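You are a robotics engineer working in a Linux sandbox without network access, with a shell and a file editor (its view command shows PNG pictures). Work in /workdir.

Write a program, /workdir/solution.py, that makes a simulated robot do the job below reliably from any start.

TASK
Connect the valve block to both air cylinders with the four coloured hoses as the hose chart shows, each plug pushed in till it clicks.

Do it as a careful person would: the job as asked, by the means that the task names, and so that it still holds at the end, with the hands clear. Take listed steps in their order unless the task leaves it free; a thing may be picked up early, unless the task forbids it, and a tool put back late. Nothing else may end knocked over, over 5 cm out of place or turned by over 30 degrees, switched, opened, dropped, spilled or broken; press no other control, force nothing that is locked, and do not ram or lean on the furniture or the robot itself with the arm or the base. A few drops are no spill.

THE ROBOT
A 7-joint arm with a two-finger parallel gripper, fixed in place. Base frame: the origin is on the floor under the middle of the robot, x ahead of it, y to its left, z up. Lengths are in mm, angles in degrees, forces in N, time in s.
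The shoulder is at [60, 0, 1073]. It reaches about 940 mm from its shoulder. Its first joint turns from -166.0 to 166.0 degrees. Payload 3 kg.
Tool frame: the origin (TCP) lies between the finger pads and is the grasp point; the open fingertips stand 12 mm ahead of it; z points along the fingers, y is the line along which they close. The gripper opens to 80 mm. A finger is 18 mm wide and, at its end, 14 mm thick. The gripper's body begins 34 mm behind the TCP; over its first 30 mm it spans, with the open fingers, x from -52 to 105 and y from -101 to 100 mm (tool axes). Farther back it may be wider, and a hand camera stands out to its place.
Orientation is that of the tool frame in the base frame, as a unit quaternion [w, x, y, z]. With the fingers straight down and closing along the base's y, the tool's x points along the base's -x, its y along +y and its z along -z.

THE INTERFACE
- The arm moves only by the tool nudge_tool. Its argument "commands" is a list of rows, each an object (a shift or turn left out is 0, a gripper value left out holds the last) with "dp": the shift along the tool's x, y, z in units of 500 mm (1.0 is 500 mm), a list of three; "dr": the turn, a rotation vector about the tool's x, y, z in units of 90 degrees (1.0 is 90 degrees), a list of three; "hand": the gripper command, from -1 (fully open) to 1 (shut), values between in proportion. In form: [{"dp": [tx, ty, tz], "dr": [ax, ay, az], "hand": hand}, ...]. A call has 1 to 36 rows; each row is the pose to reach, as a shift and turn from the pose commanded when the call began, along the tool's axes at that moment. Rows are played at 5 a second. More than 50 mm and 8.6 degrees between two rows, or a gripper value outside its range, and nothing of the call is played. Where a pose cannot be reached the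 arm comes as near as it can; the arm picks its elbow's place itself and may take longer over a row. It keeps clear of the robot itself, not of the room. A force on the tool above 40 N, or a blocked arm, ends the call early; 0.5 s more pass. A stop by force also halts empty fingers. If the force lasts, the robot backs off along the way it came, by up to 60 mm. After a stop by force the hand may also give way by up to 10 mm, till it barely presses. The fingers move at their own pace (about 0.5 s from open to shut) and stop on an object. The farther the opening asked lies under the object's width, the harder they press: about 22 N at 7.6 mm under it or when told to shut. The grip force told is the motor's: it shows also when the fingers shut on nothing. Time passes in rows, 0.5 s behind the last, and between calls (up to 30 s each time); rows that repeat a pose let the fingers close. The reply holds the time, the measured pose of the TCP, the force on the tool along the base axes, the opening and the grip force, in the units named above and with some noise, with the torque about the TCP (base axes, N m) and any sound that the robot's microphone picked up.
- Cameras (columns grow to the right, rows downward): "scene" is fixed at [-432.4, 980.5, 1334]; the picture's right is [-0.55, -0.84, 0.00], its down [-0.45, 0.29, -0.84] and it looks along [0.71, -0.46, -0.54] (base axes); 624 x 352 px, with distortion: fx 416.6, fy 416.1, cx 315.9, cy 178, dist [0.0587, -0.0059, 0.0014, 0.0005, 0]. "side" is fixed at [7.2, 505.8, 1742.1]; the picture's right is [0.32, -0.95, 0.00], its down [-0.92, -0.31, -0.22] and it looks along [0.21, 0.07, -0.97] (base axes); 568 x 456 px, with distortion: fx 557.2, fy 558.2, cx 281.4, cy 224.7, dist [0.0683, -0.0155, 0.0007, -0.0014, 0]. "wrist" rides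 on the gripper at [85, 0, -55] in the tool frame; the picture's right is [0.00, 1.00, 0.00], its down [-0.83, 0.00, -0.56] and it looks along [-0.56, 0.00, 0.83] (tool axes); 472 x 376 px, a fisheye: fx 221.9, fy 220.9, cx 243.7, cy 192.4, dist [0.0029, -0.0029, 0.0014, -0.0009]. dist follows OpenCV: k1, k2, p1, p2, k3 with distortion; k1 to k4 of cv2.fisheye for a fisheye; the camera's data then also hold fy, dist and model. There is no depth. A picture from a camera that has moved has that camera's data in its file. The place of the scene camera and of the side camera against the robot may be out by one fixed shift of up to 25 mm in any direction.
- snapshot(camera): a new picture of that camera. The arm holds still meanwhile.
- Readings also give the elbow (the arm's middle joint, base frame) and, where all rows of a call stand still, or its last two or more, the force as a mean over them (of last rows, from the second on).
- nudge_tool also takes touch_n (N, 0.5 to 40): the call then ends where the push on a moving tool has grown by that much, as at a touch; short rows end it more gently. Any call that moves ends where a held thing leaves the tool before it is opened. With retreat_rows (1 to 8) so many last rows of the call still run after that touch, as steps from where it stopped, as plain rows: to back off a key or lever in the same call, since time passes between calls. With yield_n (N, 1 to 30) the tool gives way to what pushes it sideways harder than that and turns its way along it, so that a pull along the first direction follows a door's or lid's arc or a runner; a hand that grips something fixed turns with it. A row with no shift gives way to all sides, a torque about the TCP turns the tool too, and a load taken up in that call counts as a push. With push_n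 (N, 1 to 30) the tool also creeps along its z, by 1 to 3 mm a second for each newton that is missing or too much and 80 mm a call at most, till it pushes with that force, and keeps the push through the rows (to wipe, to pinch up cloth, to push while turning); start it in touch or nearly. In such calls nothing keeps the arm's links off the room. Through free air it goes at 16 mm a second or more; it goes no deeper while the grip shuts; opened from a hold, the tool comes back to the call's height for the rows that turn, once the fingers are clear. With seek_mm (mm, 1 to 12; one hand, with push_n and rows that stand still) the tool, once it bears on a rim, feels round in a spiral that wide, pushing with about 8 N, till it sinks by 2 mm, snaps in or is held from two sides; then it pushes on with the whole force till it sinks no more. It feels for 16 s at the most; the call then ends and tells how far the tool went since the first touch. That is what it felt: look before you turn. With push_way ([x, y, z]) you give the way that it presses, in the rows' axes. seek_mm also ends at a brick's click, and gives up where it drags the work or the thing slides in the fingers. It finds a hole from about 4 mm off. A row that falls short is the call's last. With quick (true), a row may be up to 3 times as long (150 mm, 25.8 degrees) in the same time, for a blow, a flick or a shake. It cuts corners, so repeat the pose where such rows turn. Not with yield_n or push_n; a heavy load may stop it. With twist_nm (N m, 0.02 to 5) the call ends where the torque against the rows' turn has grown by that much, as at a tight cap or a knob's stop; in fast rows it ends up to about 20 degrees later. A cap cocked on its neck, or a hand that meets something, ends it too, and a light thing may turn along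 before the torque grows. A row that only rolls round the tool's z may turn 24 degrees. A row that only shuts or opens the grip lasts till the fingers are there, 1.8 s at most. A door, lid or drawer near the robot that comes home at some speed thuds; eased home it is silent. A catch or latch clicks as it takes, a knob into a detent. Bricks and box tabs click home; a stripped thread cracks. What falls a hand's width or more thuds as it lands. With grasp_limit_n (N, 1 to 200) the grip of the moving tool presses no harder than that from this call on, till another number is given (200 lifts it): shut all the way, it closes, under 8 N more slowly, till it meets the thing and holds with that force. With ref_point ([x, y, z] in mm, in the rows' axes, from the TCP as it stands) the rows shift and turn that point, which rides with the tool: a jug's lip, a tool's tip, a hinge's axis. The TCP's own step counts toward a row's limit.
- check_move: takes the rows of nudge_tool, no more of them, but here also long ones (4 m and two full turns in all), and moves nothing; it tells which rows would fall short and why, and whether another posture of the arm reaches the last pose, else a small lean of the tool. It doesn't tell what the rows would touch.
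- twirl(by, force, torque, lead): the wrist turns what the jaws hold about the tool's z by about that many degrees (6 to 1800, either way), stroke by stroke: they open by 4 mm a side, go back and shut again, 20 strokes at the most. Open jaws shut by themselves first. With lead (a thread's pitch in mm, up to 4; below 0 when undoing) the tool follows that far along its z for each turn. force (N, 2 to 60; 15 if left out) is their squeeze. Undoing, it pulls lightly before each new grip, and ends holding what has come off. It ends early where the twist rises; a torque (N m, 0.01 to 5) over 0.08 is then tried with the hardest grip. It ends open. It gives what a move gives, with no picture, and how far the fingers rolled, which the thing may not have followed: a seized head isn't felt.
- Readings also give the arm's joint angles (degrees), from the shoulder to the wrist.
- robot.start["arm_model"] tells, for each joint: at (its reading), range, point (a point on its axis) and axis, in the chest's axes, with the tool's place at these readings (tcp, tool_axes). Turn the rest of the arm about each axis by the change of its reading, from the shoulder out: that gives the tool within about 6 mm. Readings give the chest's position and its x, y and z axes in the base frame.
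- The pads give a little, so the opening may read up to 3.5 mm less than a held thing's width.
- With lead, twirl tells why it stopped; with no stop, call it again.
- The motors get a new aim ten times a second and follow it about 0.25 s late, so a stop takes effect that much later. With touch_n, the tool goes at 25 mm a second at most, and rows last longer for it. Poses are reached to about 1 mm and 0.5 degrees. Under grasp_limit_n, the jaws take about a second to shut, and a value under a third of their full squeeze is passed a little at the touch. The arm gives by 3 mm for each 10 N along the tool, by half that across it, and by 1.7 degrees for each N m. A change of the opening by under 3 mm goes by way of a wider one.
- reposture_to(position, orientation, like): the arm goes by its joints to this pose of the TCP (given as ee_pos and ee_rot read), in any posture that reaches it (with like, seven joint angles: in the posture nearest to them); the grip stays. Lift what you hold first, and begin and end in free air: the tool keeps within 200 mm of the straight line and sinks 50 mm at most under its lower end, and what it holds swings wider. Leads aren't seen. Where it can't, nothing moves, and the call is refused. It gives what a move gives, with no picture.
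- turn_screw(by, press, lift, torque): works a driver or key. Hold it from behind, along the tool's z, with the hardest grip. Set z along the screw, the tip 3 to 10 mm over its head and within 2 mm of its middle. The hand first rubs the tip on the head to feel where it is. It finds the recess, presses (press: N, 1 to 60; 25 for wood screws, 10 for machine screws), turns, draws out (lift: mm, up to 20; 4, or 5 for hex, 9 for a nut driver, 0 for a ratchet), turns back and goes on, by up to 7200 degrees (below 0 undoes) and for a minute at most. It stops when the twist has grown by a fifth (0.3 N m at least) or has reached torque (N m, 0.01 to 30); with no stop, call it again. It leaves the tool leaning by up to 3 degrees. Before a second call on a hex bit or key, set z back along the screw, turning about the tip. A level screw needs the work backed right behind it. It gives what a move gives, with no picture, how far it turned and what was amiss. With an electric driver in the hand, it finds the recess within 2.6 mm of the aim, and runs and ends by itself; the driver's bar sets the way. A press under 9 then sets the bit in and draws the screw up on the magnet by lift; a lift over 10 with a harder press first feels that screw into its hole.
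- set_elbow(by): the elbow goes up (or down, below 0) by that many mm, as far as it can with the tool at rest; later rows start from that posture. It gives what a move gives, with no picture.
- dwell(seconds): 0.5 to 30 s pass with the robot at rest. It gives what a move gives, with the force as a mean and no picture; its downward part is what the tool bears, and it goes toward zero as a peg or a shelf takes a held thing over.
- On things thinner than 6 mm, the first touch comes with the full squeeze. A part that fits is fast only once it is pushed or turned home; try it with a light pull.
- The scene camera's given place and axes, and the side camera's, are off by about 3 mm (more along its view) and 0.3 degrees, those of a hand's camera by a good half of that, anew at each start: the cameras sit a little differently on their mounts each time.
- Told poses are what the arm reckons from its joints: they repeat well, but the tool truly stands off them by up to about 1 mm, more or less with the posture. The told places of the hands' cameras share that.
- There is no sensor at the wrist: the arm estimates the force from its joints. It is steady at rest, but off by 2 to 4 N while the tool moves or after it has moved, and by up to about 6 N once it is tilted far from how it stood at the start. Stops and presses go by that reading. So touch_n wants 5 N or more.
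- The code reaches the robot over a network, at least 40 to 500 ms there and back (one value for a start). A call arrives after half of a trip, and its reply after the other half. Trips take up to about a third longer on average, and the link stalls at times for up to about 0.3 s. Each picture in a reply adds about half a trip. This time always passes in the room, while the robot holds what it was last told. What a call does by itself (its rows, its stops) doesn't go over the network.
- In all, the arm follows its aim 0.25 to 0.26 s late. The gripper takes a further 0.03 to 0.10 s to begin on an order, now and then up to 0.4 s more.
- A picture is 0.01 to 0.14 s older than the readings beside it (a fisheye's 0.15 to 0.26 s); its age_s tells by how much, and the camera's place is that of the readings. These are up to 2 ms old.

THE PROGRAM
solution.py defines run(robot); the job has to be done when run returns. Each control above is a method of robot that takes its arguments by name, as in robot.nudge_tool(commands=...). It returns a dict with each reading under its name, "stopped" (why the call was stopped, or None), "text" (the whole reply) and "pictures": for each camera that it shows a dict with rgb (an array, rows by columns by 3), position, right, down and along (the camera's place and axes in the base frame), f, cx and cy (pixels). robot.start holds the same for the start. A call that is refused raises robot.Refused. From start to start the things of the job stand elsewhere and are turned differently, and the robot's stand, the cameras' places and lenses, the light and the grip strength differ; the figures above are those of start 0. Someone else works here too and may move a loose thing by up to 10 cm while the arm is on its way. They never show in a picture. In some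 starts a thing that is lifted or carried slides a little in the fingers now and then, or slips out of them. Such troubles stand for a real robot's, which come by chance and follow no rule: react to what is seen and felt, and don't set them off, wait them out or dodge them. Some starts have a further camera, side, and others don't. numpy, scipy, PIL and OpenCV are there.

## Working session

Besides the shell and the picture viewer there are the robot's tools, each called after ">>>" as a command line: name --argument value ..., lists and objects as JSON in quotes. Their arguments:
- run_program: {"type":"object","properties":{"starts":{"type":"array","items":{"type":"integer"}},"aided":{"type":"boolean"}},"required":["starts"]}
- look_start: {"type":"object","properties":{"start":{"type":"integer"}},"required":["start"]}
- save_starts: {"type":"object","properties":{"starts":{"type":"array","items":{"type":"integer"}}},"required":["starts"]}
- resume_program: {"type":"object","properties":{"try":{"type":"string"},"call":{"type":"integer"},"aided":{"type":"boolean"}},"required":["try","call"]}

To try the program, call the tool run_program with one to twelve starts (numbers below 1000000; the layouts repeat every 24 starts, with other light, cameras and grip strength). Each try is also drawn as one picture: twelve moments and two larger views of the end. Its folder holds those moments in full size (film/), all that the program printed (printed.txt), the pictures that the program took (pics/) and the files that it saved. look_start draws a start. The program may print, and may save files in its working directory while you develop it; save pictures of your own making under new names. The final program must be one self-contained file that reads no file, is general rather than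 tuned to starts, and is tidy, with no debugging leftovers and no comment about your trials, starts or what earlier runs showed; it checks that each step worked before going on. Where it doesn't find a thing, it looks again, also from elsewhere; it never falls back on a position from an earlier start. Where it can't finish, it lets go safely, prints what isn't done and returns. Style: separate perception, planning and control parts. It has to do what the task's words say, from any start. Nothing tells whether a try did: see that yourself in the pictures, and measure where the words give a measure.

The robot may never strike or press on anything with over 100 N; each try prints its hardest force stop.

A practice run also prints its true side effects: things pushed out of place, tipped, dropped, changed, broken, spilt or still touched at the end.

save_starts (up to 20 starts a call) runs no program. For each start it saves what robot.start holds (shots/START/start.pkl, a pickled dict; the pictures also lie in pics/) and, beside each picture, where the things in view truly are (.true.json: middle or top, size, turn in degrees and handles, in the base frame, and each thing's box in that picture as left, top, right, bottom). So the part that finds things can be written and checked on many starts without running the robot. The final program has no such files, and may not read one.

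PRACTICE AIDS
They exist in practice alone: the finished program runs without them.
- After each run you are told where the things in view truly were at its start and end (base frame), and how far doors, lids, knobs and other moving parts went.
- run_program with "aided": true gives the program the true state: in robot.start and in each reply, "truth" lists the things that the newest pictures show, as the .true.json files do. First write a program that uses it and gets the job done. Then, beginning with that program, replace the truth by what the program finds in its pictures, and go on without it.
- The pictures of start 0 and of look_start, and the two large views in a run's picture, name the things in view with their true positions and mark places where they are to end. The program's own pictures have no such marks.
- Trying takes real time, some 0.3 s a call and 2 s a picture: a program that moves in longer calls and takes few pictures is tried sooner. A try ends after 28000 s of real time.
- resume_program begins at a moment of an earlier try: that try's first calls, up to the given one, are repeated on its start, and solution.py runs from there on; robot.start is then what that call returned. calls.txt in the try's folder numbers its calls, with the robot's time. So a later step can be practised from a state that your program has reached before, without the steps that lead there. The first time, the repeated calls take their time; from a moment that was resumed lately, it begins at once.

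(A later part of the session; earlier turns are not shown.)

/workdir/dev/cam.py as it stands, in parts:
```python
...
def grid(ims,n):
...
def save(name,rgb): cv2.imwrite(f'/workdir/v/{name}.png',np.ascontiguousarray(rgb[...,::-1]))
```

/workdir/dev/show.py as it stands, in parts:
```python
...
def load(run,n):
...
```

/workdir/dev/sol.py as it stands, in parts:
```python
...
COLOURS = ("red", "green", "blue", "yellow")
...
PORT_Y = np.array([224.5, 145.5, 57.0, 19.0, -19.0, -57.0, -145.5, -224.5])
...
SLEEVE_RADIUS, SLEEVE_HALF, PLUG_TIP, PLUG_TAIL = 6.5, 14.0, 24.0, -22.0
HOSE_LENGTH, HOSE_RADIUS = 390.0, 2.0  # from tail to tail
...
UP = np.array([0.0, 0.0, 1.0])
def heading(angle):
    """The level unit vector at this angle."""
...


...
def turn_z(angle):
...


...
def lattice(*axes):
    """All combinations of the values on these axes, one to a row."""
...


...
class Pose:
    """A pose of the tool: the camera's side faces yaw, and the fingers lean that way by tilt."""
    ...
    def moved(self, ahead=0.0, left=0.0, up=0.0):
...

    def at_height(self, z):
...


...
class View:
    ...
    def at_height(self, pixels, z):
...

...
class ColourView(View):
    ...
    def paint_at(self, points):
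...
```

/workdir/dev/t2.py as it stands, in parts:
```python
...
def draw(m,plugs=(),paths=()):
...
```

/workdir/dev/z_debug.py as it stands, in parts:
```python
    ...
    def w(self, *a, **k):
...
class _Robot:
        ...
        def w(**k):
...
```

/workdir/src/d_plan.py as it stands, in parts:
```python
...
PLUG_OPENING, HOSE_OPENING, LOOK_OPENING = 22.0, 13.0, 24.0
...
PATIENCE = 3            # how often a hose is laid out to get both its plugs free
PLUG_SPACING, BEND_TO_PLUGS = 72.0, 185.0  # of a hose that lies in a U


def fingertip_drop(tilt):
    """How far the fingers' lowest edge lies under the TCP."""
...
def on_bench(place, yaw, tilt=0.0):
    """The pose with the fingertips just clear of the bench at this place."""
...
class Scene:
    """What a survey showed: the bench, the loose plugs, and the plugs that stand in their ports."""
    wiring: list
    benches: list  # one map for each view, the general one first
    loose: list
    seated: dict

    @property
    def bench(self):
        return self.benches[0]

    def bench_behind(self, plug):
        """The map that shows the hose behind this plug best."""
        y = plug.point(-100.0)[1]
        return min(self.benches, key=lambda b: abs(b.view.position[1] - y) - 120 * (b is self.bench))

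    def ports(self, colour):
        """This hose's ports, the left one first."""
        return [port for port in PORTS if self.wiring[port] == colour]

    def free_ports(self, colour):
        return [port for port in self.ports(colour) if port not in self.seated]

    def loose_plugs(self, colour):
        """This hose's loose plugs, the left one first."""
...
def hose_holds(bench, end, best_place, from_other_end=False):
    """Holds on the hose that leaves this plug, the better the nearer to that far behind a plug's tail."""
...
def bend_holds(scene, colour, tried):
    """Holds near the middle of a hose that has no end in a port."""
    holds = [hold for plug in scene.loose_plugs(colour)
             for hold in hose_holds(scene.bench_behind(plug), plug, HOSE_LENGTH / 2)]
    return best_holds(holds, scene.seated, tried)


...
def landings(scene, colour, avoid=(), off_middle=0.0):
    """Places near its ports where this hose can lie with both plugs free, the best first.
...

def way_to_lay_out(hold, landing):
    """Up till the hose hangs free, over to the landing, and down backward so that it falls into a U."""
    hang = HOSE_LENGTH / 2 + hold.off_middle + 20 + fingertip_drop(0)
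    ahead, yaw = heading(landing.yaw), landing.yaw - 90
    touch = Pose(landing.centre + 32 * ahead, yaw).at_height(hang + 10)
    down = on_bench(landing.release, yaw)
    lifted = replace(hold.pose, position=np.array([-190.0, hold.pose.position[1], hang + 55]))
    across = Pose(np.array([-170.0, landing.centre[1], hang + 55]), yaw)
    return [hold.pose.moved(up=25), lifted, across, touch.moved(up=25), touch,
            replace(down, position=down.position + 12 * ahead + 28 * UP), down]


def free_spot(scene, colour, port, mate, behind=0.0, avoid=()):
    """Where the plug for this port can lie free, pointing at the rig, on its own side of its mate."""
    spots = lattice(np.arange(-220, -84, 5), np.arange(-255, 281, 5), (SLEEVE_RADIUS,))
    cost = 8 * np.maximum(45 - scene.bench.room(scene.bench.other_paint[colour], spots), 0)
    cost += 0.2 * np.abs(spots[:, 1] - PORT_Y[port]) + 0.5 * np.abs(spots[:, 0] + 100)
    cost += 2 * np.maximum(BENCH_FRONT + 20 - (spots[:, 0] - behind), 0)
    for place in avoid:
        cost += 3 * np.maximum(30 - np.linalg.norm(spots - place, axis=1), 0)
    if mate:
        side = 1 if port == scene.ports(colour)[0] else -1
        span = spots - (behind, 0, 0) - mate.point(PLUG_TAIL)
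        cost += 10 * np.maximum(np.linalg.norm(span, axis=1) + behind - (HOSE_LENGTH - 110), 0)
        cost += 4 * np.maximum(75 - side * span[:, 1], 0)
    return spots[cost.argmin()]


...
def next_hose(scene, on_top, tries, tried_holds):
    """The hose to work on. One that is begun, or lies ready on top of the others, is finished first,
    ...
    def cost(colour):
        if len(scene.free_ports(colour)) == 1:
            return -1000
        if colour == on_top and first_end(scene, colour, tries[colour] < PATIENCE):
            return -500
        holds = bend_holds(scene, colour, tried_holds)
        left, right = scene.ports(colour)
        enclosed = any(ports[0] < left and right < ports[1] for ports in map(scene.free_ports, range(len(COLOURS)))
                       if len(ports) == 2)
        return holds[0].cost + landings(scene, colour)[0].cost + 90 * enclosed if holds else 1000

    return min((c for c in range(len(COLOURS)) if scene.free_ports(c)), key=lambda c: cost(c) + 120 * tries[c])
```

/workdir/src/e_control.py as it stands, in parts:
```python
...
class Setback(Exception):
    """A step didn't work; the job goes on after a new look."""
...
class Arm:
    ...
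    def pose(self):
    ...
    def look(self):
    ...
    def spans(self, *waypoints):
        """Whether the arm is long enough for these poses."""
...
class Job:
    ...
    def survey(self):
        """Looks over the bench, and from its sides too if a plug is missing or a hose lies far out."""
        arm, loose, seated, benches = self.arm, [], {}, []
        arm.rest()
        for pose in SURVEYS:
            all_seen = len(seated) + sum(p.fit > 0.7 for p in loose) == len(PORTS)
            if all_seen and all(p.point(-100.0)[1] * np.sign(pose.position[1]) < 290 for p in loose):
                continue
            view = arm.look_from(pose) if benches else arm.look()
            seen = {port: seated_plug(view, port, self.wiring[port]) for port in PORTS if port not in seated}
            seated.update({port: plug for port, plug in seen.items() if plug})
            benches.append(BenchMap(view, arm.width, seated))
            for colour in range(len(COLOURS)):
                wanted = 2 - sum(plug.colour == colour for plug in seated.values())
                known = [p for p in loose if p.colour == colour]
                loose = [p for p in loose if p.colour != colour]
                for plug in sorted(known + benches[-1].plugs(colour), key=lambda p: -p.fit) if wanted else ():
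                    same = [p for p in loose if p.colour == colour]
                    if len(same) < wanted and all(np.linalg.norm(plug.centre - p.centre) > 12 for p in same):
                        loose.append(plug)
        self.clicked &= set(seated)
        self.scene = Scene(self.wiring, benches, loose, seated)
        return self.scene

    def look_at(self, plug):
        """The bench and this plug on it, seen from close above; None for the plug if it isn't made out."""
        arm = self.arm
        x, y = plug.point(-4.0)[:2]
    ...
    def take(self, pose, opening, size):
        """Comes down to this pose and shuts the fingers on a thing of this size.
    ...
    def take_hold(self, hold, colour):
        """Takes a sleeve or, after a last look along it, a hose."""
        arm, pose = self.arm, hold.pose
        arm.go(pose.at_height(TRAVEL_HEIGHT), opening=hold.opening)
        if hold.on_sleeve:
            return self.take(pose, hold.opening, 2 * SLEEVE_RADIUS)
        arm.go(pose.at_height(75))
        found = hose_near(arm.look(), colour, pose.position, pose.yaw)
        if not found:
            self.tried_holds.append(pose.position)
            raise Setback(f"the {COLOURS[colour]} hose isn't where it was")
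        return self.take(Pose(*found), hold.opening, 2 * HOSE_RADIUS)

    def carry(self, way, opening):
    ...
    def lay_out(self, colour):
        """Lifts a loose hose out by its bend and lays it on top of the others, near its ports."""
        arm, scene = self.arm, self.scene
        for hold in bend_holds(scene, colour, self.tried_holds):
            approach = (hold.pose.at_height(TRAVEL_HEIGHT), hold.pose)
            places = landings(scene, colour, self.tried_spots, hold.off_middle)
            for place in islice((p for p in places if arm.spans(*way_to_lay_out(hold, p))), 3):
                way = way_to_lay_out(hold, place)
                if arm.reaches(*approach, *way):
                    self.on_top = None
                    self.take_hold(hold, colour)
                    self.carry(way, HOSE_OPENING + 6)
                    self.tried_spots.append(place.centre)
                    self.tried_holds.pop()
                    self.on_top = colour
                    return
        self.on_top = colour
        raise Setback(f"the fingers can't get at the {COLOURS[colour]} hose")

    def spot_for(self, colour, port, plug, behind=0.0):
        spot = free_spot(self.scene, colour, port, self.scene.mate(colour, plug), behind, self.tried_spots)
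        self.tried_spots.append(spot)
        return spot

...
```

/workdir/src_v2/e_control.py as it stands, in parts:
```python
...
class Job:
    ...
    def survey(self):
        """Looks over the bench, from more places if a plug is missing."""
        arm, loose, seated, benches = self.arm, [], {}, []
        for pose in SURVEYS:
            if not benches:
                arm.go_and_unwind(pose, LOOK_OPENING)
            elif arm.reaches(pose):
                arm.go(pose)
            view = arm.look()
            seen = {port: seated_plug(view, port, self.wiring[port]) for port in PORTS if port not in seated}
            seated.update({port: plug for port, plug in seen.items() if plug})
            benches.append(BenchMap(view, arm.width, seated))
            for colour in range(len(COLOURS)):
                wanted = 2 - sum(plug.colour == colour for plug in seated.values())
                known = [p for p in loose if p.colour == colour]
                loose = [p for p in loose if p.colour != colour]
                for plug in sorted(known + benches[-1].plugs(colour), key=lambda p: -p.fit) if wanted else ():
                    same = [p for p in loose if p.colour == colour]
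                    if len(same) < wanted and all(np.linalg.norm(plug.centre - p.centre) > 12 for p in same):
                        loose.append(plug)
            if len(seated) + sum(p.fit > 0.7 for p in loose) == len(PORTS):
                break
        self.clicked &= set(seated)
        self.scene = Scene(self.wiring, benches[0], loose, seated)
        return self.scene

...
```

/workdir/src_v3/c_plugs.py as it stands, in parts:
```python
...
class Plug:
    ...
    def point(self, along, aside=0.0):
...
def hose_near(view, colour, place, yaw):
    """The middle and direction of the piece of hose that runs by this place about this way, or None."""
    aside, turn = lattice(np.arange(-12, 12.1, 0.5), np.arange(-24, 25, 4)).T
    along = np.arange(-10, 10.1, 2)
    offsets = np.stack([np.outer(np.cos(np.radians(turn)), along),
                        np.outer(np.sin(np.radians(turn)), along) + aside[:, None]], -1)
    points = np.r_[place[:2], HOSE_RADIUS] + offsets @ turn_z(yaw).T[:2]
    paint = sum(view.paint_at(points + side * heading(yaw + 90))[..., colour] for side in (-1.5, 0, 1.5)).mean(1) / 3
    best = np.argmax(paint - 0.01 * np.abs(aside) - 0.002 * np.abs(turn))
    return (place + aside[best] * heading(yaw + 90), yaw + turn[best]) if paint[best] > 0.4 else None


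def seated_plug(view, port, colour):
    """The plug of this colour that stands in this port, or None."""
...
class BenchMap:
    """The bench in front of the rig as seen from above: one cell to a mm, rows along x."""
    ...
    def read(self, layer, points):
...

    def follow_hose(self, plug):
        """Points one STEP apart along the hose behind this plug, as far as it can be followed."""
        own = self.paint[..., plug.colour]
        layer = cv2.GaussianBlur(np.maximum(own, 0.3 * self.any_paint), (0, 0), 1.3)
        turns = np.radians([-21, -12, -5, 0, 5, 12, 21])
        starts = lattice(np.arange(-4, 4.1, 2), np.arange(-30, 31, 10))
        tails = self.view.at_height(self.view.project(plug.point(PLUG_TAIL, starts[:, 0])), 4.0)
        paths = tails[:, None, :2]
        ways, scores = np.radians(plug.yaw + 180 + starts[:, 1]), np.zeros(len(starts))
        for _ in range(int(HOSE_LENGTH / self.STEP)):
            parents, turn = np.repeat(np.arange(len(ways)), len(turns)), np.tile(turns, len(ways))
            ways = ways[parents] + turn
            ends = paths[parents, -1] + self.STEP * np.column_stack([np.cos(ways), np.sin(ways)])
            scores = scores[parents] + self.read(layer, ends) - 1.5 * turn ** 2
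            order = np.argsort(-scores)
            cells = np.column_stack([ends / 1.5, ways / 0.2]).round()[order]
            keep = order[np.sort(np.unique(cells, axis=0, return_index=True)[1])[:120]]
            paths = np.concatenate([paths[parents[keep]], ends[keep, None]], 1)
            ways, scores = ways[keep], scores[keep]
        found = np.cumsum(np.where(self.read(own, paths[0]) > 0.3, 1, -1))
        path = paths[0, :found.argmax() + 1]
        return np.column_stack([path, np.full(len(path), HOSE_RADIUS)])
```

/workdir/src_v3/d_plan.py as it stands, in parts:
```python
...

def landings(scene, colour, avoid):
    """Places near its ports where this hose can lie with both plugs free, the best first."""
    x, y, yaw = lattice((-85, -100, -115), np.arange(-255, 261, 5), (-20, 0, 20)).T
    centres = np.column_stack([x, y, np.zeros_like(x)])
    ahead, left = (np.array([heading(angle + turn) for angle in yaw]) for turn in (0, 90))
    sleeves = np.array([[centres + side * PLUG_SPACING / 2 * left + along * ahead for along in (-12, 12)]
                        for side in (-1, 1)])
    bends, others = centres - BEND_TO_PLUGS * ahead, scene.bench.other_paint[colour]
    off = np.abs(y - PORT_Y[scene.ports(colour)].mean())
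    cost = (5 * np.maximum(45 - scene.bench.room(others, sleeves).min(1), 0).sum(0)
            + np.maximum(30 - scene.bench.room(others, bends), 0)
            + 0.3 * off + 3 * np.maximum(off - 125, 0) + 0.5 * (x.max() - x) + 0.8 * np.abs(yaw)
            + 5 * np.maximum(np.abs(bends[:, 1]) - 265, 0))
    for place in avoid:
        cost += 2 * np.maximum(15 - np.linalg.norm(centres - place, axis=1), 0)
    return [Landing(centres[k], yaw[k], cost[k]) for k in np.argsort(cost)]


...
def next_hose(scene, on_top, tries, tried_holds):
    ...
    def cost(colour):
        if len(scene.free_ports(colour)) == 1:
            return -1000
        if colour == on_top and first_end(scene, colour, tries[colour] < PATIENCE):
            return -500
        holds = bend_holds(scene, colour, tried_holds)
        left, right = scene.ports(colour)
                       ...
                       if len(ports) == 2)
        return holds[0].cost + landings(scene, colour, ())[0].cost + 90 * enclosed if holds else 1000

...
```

View /workdir/v/a.png

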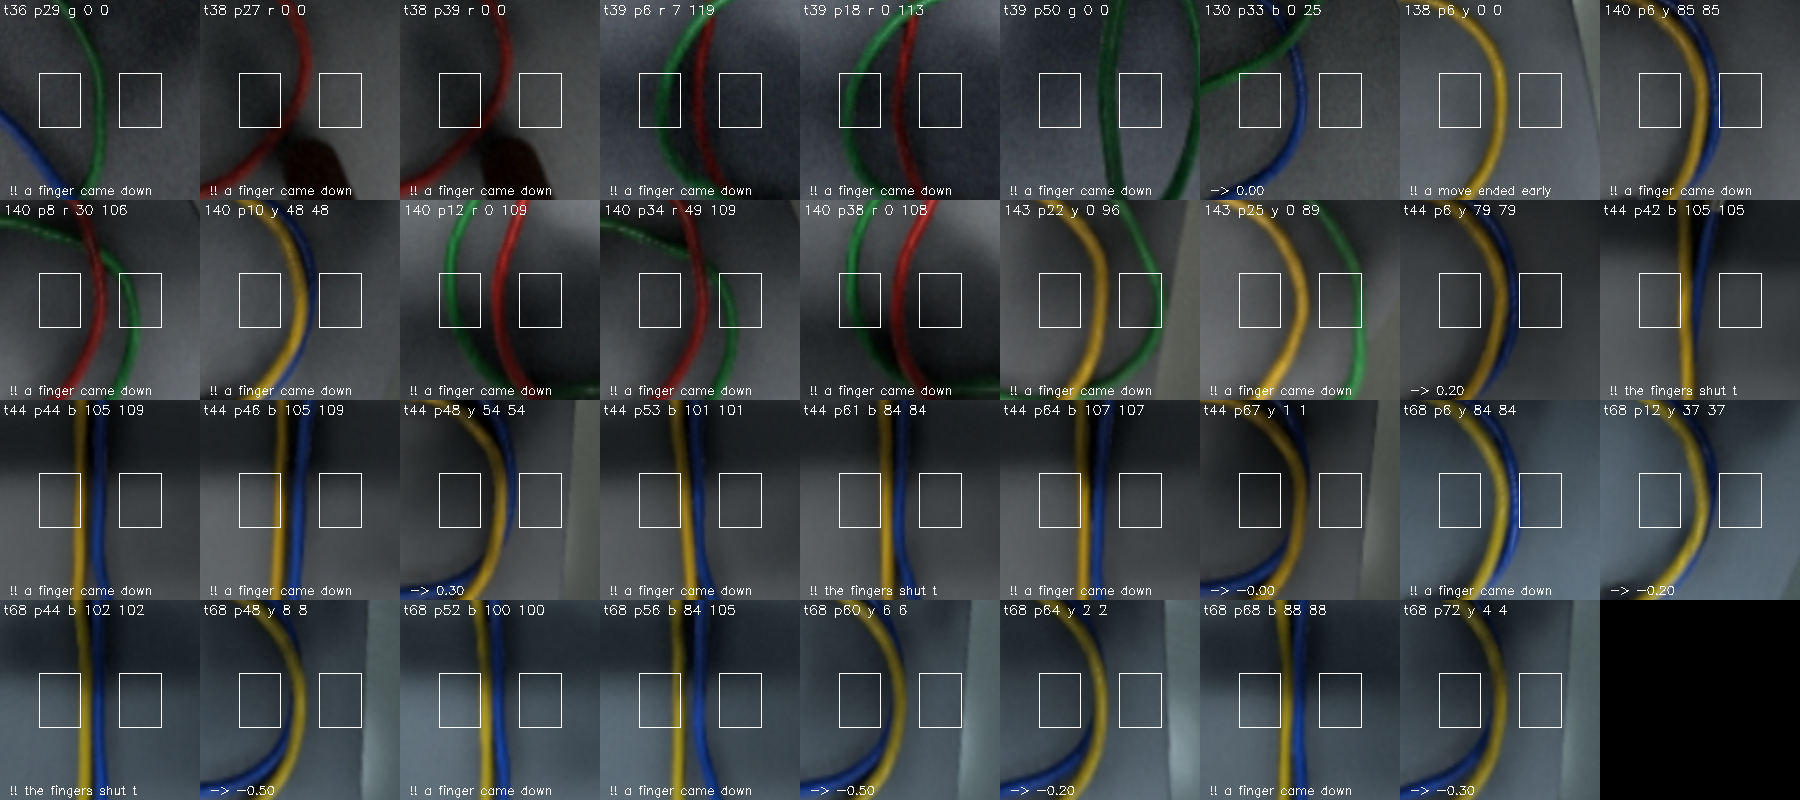

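```bash
cd /workdir; cp src_v3/d_plan.py src/d_plan.py; python3 - <<'P'
p='/workdir/src/d_plan.py'; s=open(p).read()
s=s.replace('''    @property
    def opening(self):
        return PLUG_OPENING if self.on_sleeve else HOSE_OPENING
''','''    @property
    def off_middle(self):
        return abs(self.behind - HOSE_LENGTH / 2)

    @property
    def opening(self):
        return PLUG_OPENING if self.on_sleeve else HOSE_OPENING
''')
s=s.replace('''PLUG_SPACING, BEND_TO_PLUGS = 72.0, 185.0  # of a hose that lies in a U
''','''PLUG_SPACING, BEND_TO_PLUGS, HALF_BEND = 72.0, 185.0, 45.0  # of a hose that lies in a U
''')
s=s.replace('''    """Holds near the middle of a hose that has no end in a port."""
    holds = [hold for plug in scene.loose_plugs(colour)
             for hold in hose_holds(scene.bench_behind(plug), plug, HOSE_LENGTH / 2)]
''','''    """Holds on a hose that has no end in a port, the better the nearer to its middle."""
    holds = [hold for plug in scene.loose_plugs(colour)
             for hold in hose_holds(scene.bench_behind(plug), plug, HOSE_LENGTH / 2)
             if hold.behind <= HOSE_LENGTH / 2 + HALF_BEND]
''')
a=s.index("def way_to_lay_out("); b=s.index("def free_spot(")
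s=s[:a]+'''def way_to_hang(hold, place, yaw):
    """Up till the held hose hangs free, and over till its lower plug is about to touch this place."""
    hang = HOSE_LENGTH / 2 + hold.off_middle + 20 + fingertip_drop(0)
    lifted = replace(hold.pose, position=np.array([-190.0, hold.pose.position[1], hang + 55]))
    across = Pose(np.array([-170.0, place[1], hang + 55]), yaw)
    touch = Pose(place, yaw).at_height(hang + 10)
    return [hold.pose.moved(up=25), lifted, across, touch.moved(up=25), touch]


def ways_by_bend(scene, colour, hold, avoid):
    """Ways (and their landings) for a hose held by its bend: down backward, so that it falls into a U."""
    for landing in landings(scene, colour, avoid):
        ahead, yaw = heading(landing.yaw), landing.yaw - 90
        down = on_bench(landing.centre - (BEND_TO_PLUGS + hold.off_middle / 2) * ahead, yaw)
        low = replace(down, position=down.position + 12 * ahead + 28 * UP)
        yield way_to_hang(hold, landing.centre + 32 * ahead, yaw) + [low, down], landing.centre


def ways_by_leg(scene, colour, hold):
    """Ways (and their landings) for a hose held near one plug, all well inside the bench's edges:
    down sideways till that plug is about to touch too, and then backward."""
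    plugs = np.mean([plug.centre for plug in scene.loose_plugs(colour)], axis=0)
    side = np.copysign(1.0, (plugs - hold.pose.position) @ heading(hold.pose.yaw - hold.flip + 90))
    run, leg = np.array([0, side * (2 * hold.off_middle - 30), 0]), hold.behind - PLUG_TAIL
    spots = lattice((-95,), np.arange(-215, 216, 5), (0,))
    spots = spots[np.abs((spots + run)[:, 1]) <= 215]
    bends = spots + np.array([(-leg - back, run[1] * part, 0) for back in (20, 60) for part in (0.15, 0.35)])[:, None]
    room = [np.minimum(scene.bench.room(scene.bench.other_paint[colour], points), 45) for points in (spots, *bends)]
    off = np.abs((spots + run / 2)[:, 1] - PORT_Y[scene.ports(colour)].mean())
    for spot in spots[np.argsort(0.2 * off - np.sum(room, axis=0))]:
        turn = Pose(spot + (10, 0, 0), hold.flip).at_height(leg + PLUG_TIP + 20)
        yield way_to_hang(hold, turn.position + run, hold.flip) + [turn, on_bench(spot - (leg, 0, 0), hold.flip)], spot


def ways_to_lay_out(scene, colour, hold, avoid):
    return ways_by_leg(scene, colour, hold) if hold.off_middle > HALF_BEND else ways_by_bend(scene, colour, hold, avoid)


'''+s[b:]
s=s.replace("def landings(scene, colour, avoid):","def landings(scene, colour, avoid=()):").replace("landings(scene, colour, ())[0]","landings(scene, colour)[0]")
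s=s.replace('''        return holds[0].cost + landings(scene, colour)[0].cost + 90 * enclosed if holds else 1000
''','''        if not holds:
            return 1000
        return holds[0].cost + landings(scene, colour)[0].cost + 90 * enclosed + 60 * (holds[0].off_middle > HALF_BEND)
''')
open(p,'w').write(s)

p='/workdir/src/e_control.py'; s=open(p).read()
s=s.replace('''            places = landings(scene, colour, self.tried_spots, hold.off_middle)
            for place in islice((p for p in places if arm.spans(*way_to_lay_out(hold, p))), 3):
                way = way_to_lay_out(hold, place)
''','''            ways = ways_to_lay_out(scene, colour, hold, self.tried_spots)
            for way, spot in islice(((way, spot) for way, spot in ways if arm.spans(*way)), 3):
''').replace("self.tried_spots.append(place.centre)","self.tried_spots.append(spot)")
s=s.replace('''        found = hose_near(arm.look(), colour, pose.position, pose.yaw)
        if not found:
            self.tried_holds.append(pose.position)
            raise Setback(f"the {COLOURS[colour]} hose isn't where it was")
        return self.take(Pose(*found), hold.opening, 2 * HOSE_RADIUS)
''','''        view = arm.look()
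        piece = hose_near(view, colour, pose.position, pose.yaw)
        if not piece or (is_crowded(view, piece) and self.tries[colour] <= 2 * PATIENCE):
            self.tried_holds += [pose.moved(ahead=along).position for along in (-12, 0, 12)]
            raise Setback(f"the {COLOURS[colour]} hose " + ("touches another" if piece else "isn't where it was"))
        return self.take(Pose(piece.centre, piece.yaw).at_height(pose.position[2]), hold.opening, 2 * HOSE_RADIUS)
''')
s=s.replace('''        self.clicked &= set(seated)
        self.scene = Scene(self.wiring, benches, loose, seated)
        return self.scene
''','''        self.clicked &= set(seated)
        self.scene = Scene(self.wiring, benches, loose, seated)
        for ends in map(self.scene.loose_plugs, range(len(COLOURS))):
            for bench in benches if len(ends) == 2 else ():
                bench.mark_hose(*ends)
        return self.scene
''')
open(p,'w').write(s)

p='/workdir/src/c_plugs.py'; s=open(p).read()
s=s.replace('''    """The middle and direction of the piece of hose that runs by this place about this way, or None."""''','''    """The piece of hose that runs by this place about this way, or None."""''')
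s=s.replace('''    points = np.r_[place[:2], HOSE_RADIUS] + offsets @ turn_z(yaw).T[:2]
''','''    place = np.r_[place[:2], HOSE_RADIUS]
    points = place + offsets @ turn_z(yaw).T[:2]
''')
s=s.replace('''    return (place + aside[best] * heading(yaw + 90), yaw + turn[best]) if paint[best] > 0.4 else None
''','''    return Plug(colour, place + aside[best] * heading(yaw + 90), yaw + turn[best]) if paint[best] > 0.4 else None


def is_crowded(view, piece):
    """Whether another hose lies so close to this piece that the fingers would meet it too."""
    paint = view.paint_at(piece.point(*lattice(np.arange(-10, 11), np.arange(-21, 22)).T))
    return (np.delete(paint, piece.colour, 1).max(1) > 0.5).sum() > 30
''')
s=s.replace('''    def follow_hose(self, plug):
        """Points one STEP apart along the hose behind this plug, as far as it can be followed."""
        own = self.paint[..., plug.colour]
        layer = cv2.GaussianBlur(np.maximum(own, 0.3 * self.any_paint), (0, 0), 1.3)
''','''    def trace_hose(self, plug):
        """The likeliest course of the whole hose behind this plug, in points one STEP apart."""
        layer = cv2.GaussianBlur(np.maximum(self.paint[..., plug.colour], 0.3 * self.any_paint), (0, 0), 1.3)
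''')
s=s.replace('''        found = np.cumsum(np.where(self.read(own, paths[0]) > 0.3, 1, -1))
        path = paths[0, :found.argmax() + 1]
        return np.column_stack([path, np.full(len(path), HOSE_RADIUS)])
''','''        return np.column_stack([paths[0], np.full(len(paths[0]), HOSE_RADIUS)])

    def follow_hose(self, plug):
        """The course of the hose behind this plug, as far as it is seen for the most part."""
        path = self.trace_hose(plug)
        found = np.cumsum(np.where(self.read(self.paint[..., plug.colour], path) > 0.3, 1, -1))
        return path[:found.argmax() + 1]

    def mark_hose(self, plug, mate):
        """Adds the course between these two plugs to the map, also where other hoses hide it."""
        for start, end in ((plug, mate), (mate, plug)):
            path = self.trace_hose(start)
            if np.linalg.norm(path[-1] - end.point(PLUG_TAIL)) < 30:
                line = (path[:, :2] - self.LOW)[:, ::-1].round().astype(np.int32)
                for colour in set(range(len(COLOURS))) - {plug.colour}:
                    cv2.polylines(self.other_paint[colour], [line], False, 1.0, 2)
                return
''')
open(p,'w').write(s)
P
dev/build.sh
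cat > dev/t20.py <<'P'
from show import *
import re,time
ims=[]
for a in sys.argv[1:]:
    run,n=a.split(':'); n=int(n)
    d=load(run,n); v=d['view']
    wiring=[3,2,2,3,0,1,1,0]
    seated={p:q for p in range(8) if (q:=seated_plug(v,p,wiring[p]))}
    b=BenchMap(v,d['width'],seated)
    loose=[p for c in range(4) for p in b.plugs(c)[:2-sum(q.colour==c for q in seated.values())]]
    sc=Scene(wiring,[b],loose,seated); t=time.time()
    old=[o.copy() for o in b.other_paint]
    for c in range(4):
        if len(e:=sc.loose_plugs(c))==2: b.mark_hose(*e)
    t=time.time()-t
    im=draw(b,loose)[::-1,::-1].copy(); px=lambda p: tuple(int(round(v)) for v in (p[:2]-b.LOW)[::-1])
    im[np.max([n_-o for n_,o in zip(b.other_paint,old)],axis=0)>0.6]=(255,0,255)
    print(run,n,'next',next_hose(sc,None,[0]*4,[]),f'{t:.1f}s',end=' ')
    for c in range(4):
        H=bend_holds(sc,c,[])
        if not H: continue
        print(COLOURS[c],[f'{h.behind:.0f}c{h.cost:.0f}' for h in H[:2]],end=' ')
        h=H[0]; way,_=next(ways_to_lay_out(sc,c,h,())); col=[(255,0,0),(0,255,0),(0,0,255),(255,255,0)][c]
        cv2.circle(im,px(h.pose.position),7,col,1); cv2.polylines(im,[np.array([px(w.position) for w in way[4:]])],False,col,1)
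    print()
    ims.append(im[::-1,::-1][20:396,50:750])
save('a',grid(ims,2))
P
cd dev; python3 t20.py 027_start140:5 028_start44:5 028_start68:5 028_start44:7 028_start44:34 028_start44:68 028_start63:5 027_start143:21
```

```text
027_start140 5 next 3 0.2s red ['44c74', '44c76'] green ['32c77', '20c82'] blue ['52c69', '52c74'] yellow ['44c72', '44c72'] 
028_start44 5 next 3 0.2s red ['44c74', '44c76'] green ['32c77', '32c82'] blue ['56c68', '56c72'] yellow ['44c72', '44c72'] 
028_start68 5 next 3 0.2s red ['44c74', '44c76'] green ['32c77', '20c82'] blue ['52c69', '52c74'] yellow ['44c72', '40c74'] 
028_start44 7 next 0 0.2s red ['44c74', '44c76'] green ['32c77', '20c82'] blue ['28c80', '28c83'] yellow ['20c82', '20c87'] 
028_start44 34 next 3 0.1s blue ['96c214', '96c218'] yellow ['64c65', '64c69'] 
028_start44 68 next 3 0.1s blue ['12c132', '12c135'] yellow ['196c141', '12c153'] 
028_start63 5 next 2 0.2s red ['116c45', '116c47'] green ['112c44', '96c50'] blue ['208c18', '224c26'] yellow ['196c17', '196c18'] 
027_start143 21 next 0 0.2s red ['188c19', '172c25'] green ['92c53', '92c58'] blue ['196c14', '192c16'] yellow ['96c52', '96c56'] 
```

View /workdir/v/a.png

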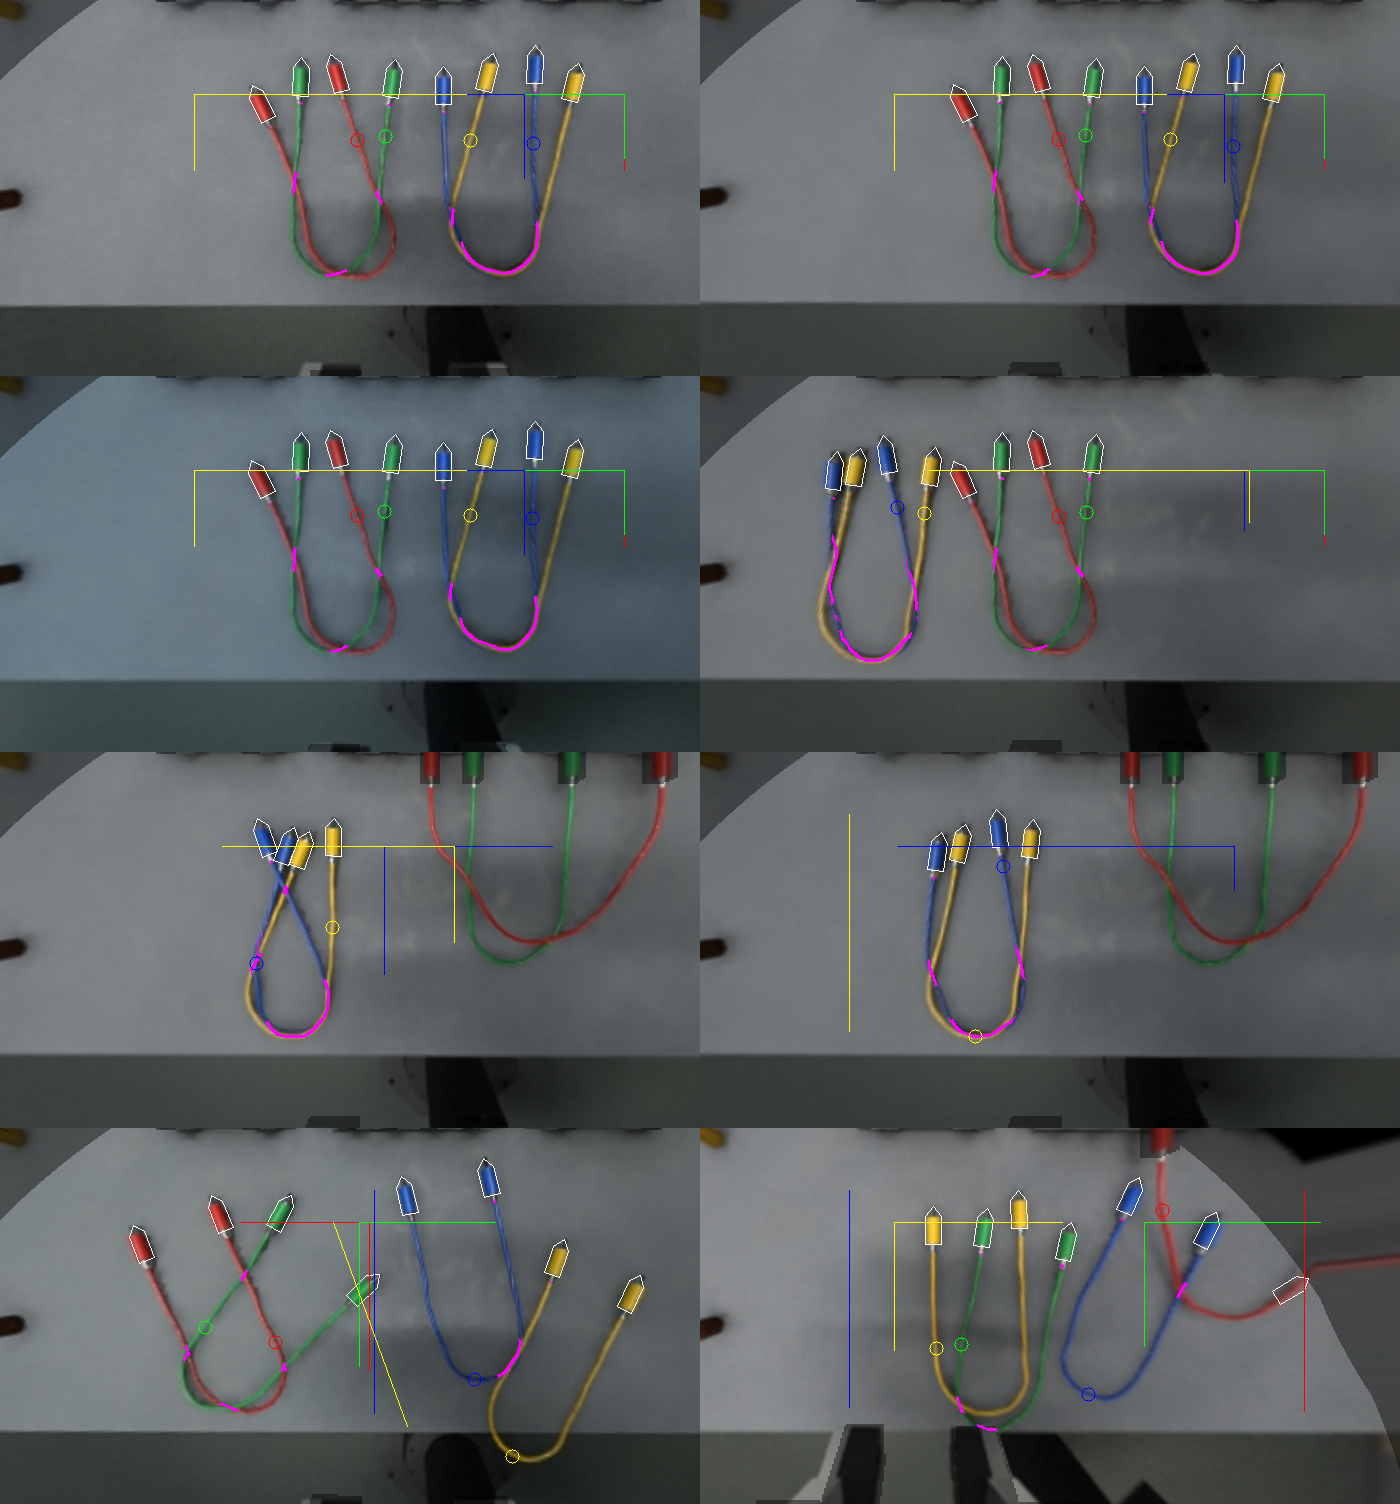

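>>> run_program --starts '[92,116,164,87,111]'

```text
start 92: the program ran to its end; ended at 579 s after 318 calls; force stops 0; side effects: none; picture: runs/029_start92/film.png
truly, at the start (base frame, mm): red air hose middle [197.0, 479.0, 745.0]; red plug middle [208.0, 600.0, 746.0], turned -19.0 degrees; red plug middle [283.0, 568.0, 746.0], turned -29.0 degrees; green air hose middle [197.0, 484.0, 744.0]; green plug middle [254.0, 592.0, 746.0], turned -47.0 degrees; green plug middle [318.0, 526.0, 746.0], turned -53.0 degrees; blue air hose middle [310.0, 373.0, 744.0]; blue plug middle [349.0, 484.0, 746.0], turned -45.0 degrees; blue plug middle [428.0, 434.0, 746.0], turned -48.0 degrees; yellow air hose middle [317.0, 368.0, 745.0]; yellow plug middle [389.0, 463.0, 746.0], turned -60.0 degrees; yellow plug middle [443.0, 395.0, 746.0], turned -59.0 degrees
truly, at the end (base frame, mm): red air hose middle [382.0, 396.0, 761.0]; red plug middle [385.0, 542.0, 776.0], turned -45.0 degrees; red plug middle [531.0, 397.0, 777.0], turned -45.0 degrees; green air hose middle [368.0, 400.0, 756.0]; green plug middle [412.0, 516.0, 776.0], turned -45.0 degrees; green plug middle [474.0, 453.0, 776.0], turned -45.0 degrees; blue air hose middle [221.0, 545.0, 759.0]; blue plug middle [269.0, 658.0, 776.0], turned -46.0 degrees; blue plug middle [331.0, 596.0, 776.0], turned -45.0 degrees; yellow air hose middle [212.0, 568.0, 757.0]; yellow plug middle [212.0, 715.0, 776.0], turned -46.0 degrees; yellow plug middle [358.0, 569.0, 776.0], turned -45.0 degrees; hose chart middle [508.0, 752.0, 873.0], turned -56.0 degrees
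All four hoses are connected.

start 116: the program ran to its end; ended at 530 s after 283 calls; force stops 0; side effects: none; picture: runs/029_start116/film.png
truly, at the start (base frame, mm): red air hose middle [197.0, 479.0, 745.0]; red plug middle [208.0, 600.0, 746.0], turned -19.0 degrees; red plug middle [283.0, 568.0, 746.0], turned -29.0 degrees; green air hose middle [197.0, 484.0, 744.0]; green plug middle [254.0, 592.0, 746.0], turned -47.0 degrees; green plug middle [318.0, 526.0, 746.0], turned -53.0 degrees; blue air hose middle [310.0, 373.0, 744.0]; blue plug middle [349.0, 484.0, 746.0], turned -45.0 degrees; blue plug middle [428.0, 434.0, 746.0], turned -48.0 degrees; yellow air hose middle [317.0, 368.0, 745.0]; yellow plug middle [389.0, 463.0, 746.0], turned -60.0 degrees; yellow plug middle [443.0, 395.0, 746.0], turned -59.0 degrees; teal work shirt middle [678.0, 75.0, 749.0], its own corners (two of the hem, then the upper outer ends) [[613.0, 282.0, 742.0], [604.0, 270.0, 752.0], [788.0, 239.0, 745.0], [809.0, 242.0, 749.0]], the middle of its top edge [467.0, 80.0, 761.0], 31% lying open
truly, at the end (base frame, mm): red air hose middle [382.0, 396.0, 759.0]; red plug middle [385.0, 543.0, 776.0], turned -45.0 degrees; red plug middle [531.0, 397.0, 776.0], turned -45.0 degrees; green air hose middle [379.0, 395.0, 757.0]; green plug middle [412.0, 515.0, 776.0], turned -45.0 degrees; green plug middle [474.0, 453.0, 776.0], turned -45.0 degrees; blue air hose middle [220.0, 545.0, 760.0]; blue plug middle [269.0, 658.0, 776.0], turned -45.0 degrees; blue plug middle [331.0, 596.0, 776.0], turned -45.0 degrees; yellow air hose middle [212.0, 567.0, 758.0]; yellow plug middle [212.0, 715.0, 776.0], turned -45.0 degrees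; yellow plug middle [358.0, 569.0, 776.0], turned -45.0 degrees; hose chart middle [508.0, 752.0, 873.0], turned -56.0 degrees
Trying again: the red hose touches another.
Trying again: the red hose touches another.
Trying again: the red hose isn't where it was.
All four hoses are connected.

start 164: the program ran to its end; ended at 643 s after 362 calls; force stops 0; side effects: none; picture: runs/029_start164/film.png
truly, at the start (base frame, mm): red air hose middle [197.0, 479.0, 745.0]; red plug middle [208.0, 600.0, 746.0], turned -19.0 degrees; red plug middle [283.0, 568.0, 746.0], turned -29.0 degrees; green air hose middle [197.0, 484.0, 744.0]; green plug middle [254.0, 592.0, 746.0], turned -47.0 degrees; green plug middle [318.0, 526.0, 746.0], turned -53.0 degrees; blue air hose middle [310.0, 373.0, 744.0]; blue plug middle [349.0, 484.0, 746.0], turned -45.0 degrees; blue plug middle [428.0, 434.0, 746.0], turned -48.0 degrees; yellow air hose middle [317.0, 368.0, 745.0]; yellow plug middle [389.0, 463.0, 746.0], turned -60.0 degrees; yellow plug middle [443.0, 395.0, 746.0], turned -59.0 degrees; worn collet middle [-36.0, 714.0, 759.0], turned -45.0 degrees; thrust ring middle [-92.0, 771.0, 746.0], turned -45.0 degrees
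truly, at the end (base frame, mm): red air hose middle [384.0, 395.0, 758.0]; red plug middle [385.0, 542.0, 776.0], turned -45.0 degrees; red plug middle [531.0, 397.0, 776.0], turned -45.0 degrees; green air hose middle [362.0, 404.0, 759.0]; green plug middle [412.0, 516.0, 776.0], turned -45.0 degrees; green plug middle [474.0, 453.0, 776.0], turned -45.0 degrees; blue air hose middle [214.0, 552.0, 758.0]; blue plug middle [269.0, 658.0, 776.0], turned -45.0 degrees; blue plug middle [331.0, 596.0, 776.0], turned -45.0 degrees; yellow air hose middle [212.0, 568.0, 758.0]; yellow plug middle [212.0, 715.0, 776.0], turned -45.0 degrees; yellow plug middle [358.0, 569.0, 776.0], turned -46.0 degrees; hose chart middle [508.0, 752.0, 873.0], turned -56.0 degrees
All four hoses are connected.

start 87: the program ran to its end; ended at 594 s after 331 calls; force stops 0; side effects: none; picture: runs/029_start87/film.png
truly, at the start (base frame, mm): red air hose middle [143.0, 587.0, 743.0]; red plug middle [148.0, 712.0, 746.0], turned -24.0 degrees; red plug middle [225.0, 678.0, 747.0], turned -22.0 degrees; green air hose middle [158.0, 571.0, 745.0]; green plug middle [270.0, 637.0, 746.0], turned -75.0 degrees; green plug middle [276.0, 525.0, 746.0], turned -92.0 degrees; blue air hose middle [344.0, 438.0, 743.0]; blue plug middle [370.0, 559.0, 746.0], turned -32.0 degrees; blue plug middle [441.0, 514.0, 746.0], turned -32.0 degrees; yellow air hose middle [338.0, 330.0, 744.0]; yellow plug middle [433.0, 409.0, 746.0], turned -65.0 degrees; yellow plug middle [460.0, 332.0, 746.0], turned -71.0 degrees
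truly, at the end (base frame, mm): red air hose middle [438.0, 425.0, 781.0]; red plug middle [566.0, 432.0, 776.0], turned 135.0 degrees; red plug middle [420.0, 578.0, 777.0], turned -45.0 degrees; green air hose middle [397.0, 440.0, 761.0]; green plug middle [510.0, 489.0, 776.0], turned 135.0 degrees; green plug middle [447.0, 551.0, 776.0], turned 135.0 degrees; blue air hose middle [255.0, 581.0, 758.0]; blue plug middle [304.0, 694.0, 776.0], turned -45.0 degrees; blue plug middle [367.0, 632.0, 776.0], turned -45.0 degrees; yellow air hose middle [245.0, 602.0, 762.0]; yellow plug middle [248.0, 750.0, 776.0], turned -46.0 degrees; yellow plug middle [394.0, 605.0, 776.0], turned -45.0 degrees; hose chart middle [531.0, 806.0, 873.0], turned -61.0 degrees
All four hoses are connected.

start 111: the program ran to its end; ended at 842 s after 528 calls; force stops 0; side effects: ah red hose a on the floor; ah red hose b on the floor; ah green hose a on the floor; ah green hose b on the floor; picture: runs/029_start111/film.png
truly, at the start (base frame, mm): red air hose middle [143.0, 587.0, 743.0]; red plug middle [149.0, 712.0, 746.0], turned -24.0 degrees; red plug middle [226.0, 678.0, 747.0], turned -22.0 degrees; green air hose middle [158.0, 571.0, 745.0]; green plug middle [271.0, 637.0, 746.0], turned -75.0 degrees; green plug middle [276.0, 525.0, 746.0], turned -92.0 degrees; blue air hose middle [345.0, 437.0, 743.0]; blue plug middle [371.0, 558.0, 746.0], turned -32.0 degrees; blue plug middle [442.0, 514.0, 746.0], turned -32.0 degrees; yellow air hose middle [338.0, 330.0, 744.0]; yellow plug middle [433.0, 409.0, 746.0], turned -65.0 degrees; yellow plug middle [460.0, 332.0, 746.0], turned -71.0 degrees
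truly, at the end (base frame, mm): red air hose middle [37.0, 362.0, 8.0]; red plug middle [47.0, 476.0, 7.0], turned -147.0 degrees; red plug middle [76.0, 383.0, 7.0], turned 76.0 degrees; green air hose middle [51.0, 373.0, 4.0]; green plug middle [-80.0, 327.0, 7.0], turned -57.0 degrees; green plug middle [16.0, 259.0, 7.0], turned -45.0 degrees; blue air hose middle [251.0, 587.0, 757.0]; blue plug middle [305.0, 694.0, 776.0], turned -45.0 degrees; blue plug middle [367.0, 631.0, 776.0], turned -45.0 degrees; yellow air hose middle [244.0, 603.0, 761.0]; yellow plug middle [248.0, 750.0, 776.0], turned -45.0 degrees; yellow plug middle [394.0, 605.0, 776.0], turned -45.0 degrees; teal work shirt middle [714.0, 111.0, 749.0], its own corners (two of the hem, then the upper outer ends) [[649.0, 317.0, 742.0], [640.0, 305.0, 752.0], [824.0, 274.0, 745.0], [845.0, 277.0, 749.0]], the middle of its top edge [503.0, 115.0, 761.0], 31% lying open
Trying again: the green hose isn't where it was.
Trying again: the fingers can't get at the red hose.
Trying again: the fingers can't get at the green hose.
Trying again: the fingers can't get at the red hose.
Trying again: the fingers can't get at the green hose.
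Trying again: the fingers can't get at the red hose.
Trying again: the fingers can't get at the green hose.
Trying again: the fingers can't get at the red hose.
Trying again: the fingers can't get at the green hose.
Trying again: the fingers can't get at the red hose.
Trying again: the fingers can't get at the green hose.
Trying again: the fingers can't get at the red hose.
Trying again: the fingers can't get at the green hose.
Trying again: the fingers can't get at the red hose.
Trying again: the fingers can't get at the green hose.
Trying again: the fingers can't get at the red hose.
Trying again: the fingers can't get at the green hose.
Trying again: the fingers can't get at the red hose.
Trying again: the fingers can't get at the green hose.
Trying again: the fingers can't get at the red hose.
Trying again: the fingers can't get at the green hose.
Trying again: the fingers can't get at the red hose.
Trying again: the fingers can't get at the green hose.
Trying again: the fingers can't get at the red hose.
Trying again: the fingers can't get at the green hose.
Trying again: the fingers can't get at the red hose.
Trying again: the fingers can't get at the green hose.
Trying again: the fingers can't get at the red hose.
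Trying again: the fingers can't get at the green hose.
Trying again: the fingers can't get at the red hose.
Trying again: the fingers can't get at the green hose.
Trying again: the fingers can't get at the red hose.
Trying again: the fingers can't get at the green hose.
Trying again: the fingers can't get at the red hose.
Trying again: the fingers can't get at the green hose.
Trying again: the fingers can't get at the red hose.
Trying again: the fingers can't get at the green hose.
Trying again: the fingers can't get at the red hose.
Trying again: the fingers can't get at the green hose.
Trying again: the fingers can't get at the red hose.
Stopped because too many steps went wrong. Not connected, or not checked: C (red), D (green), FEED OUT (green), FEED IN (red).
```

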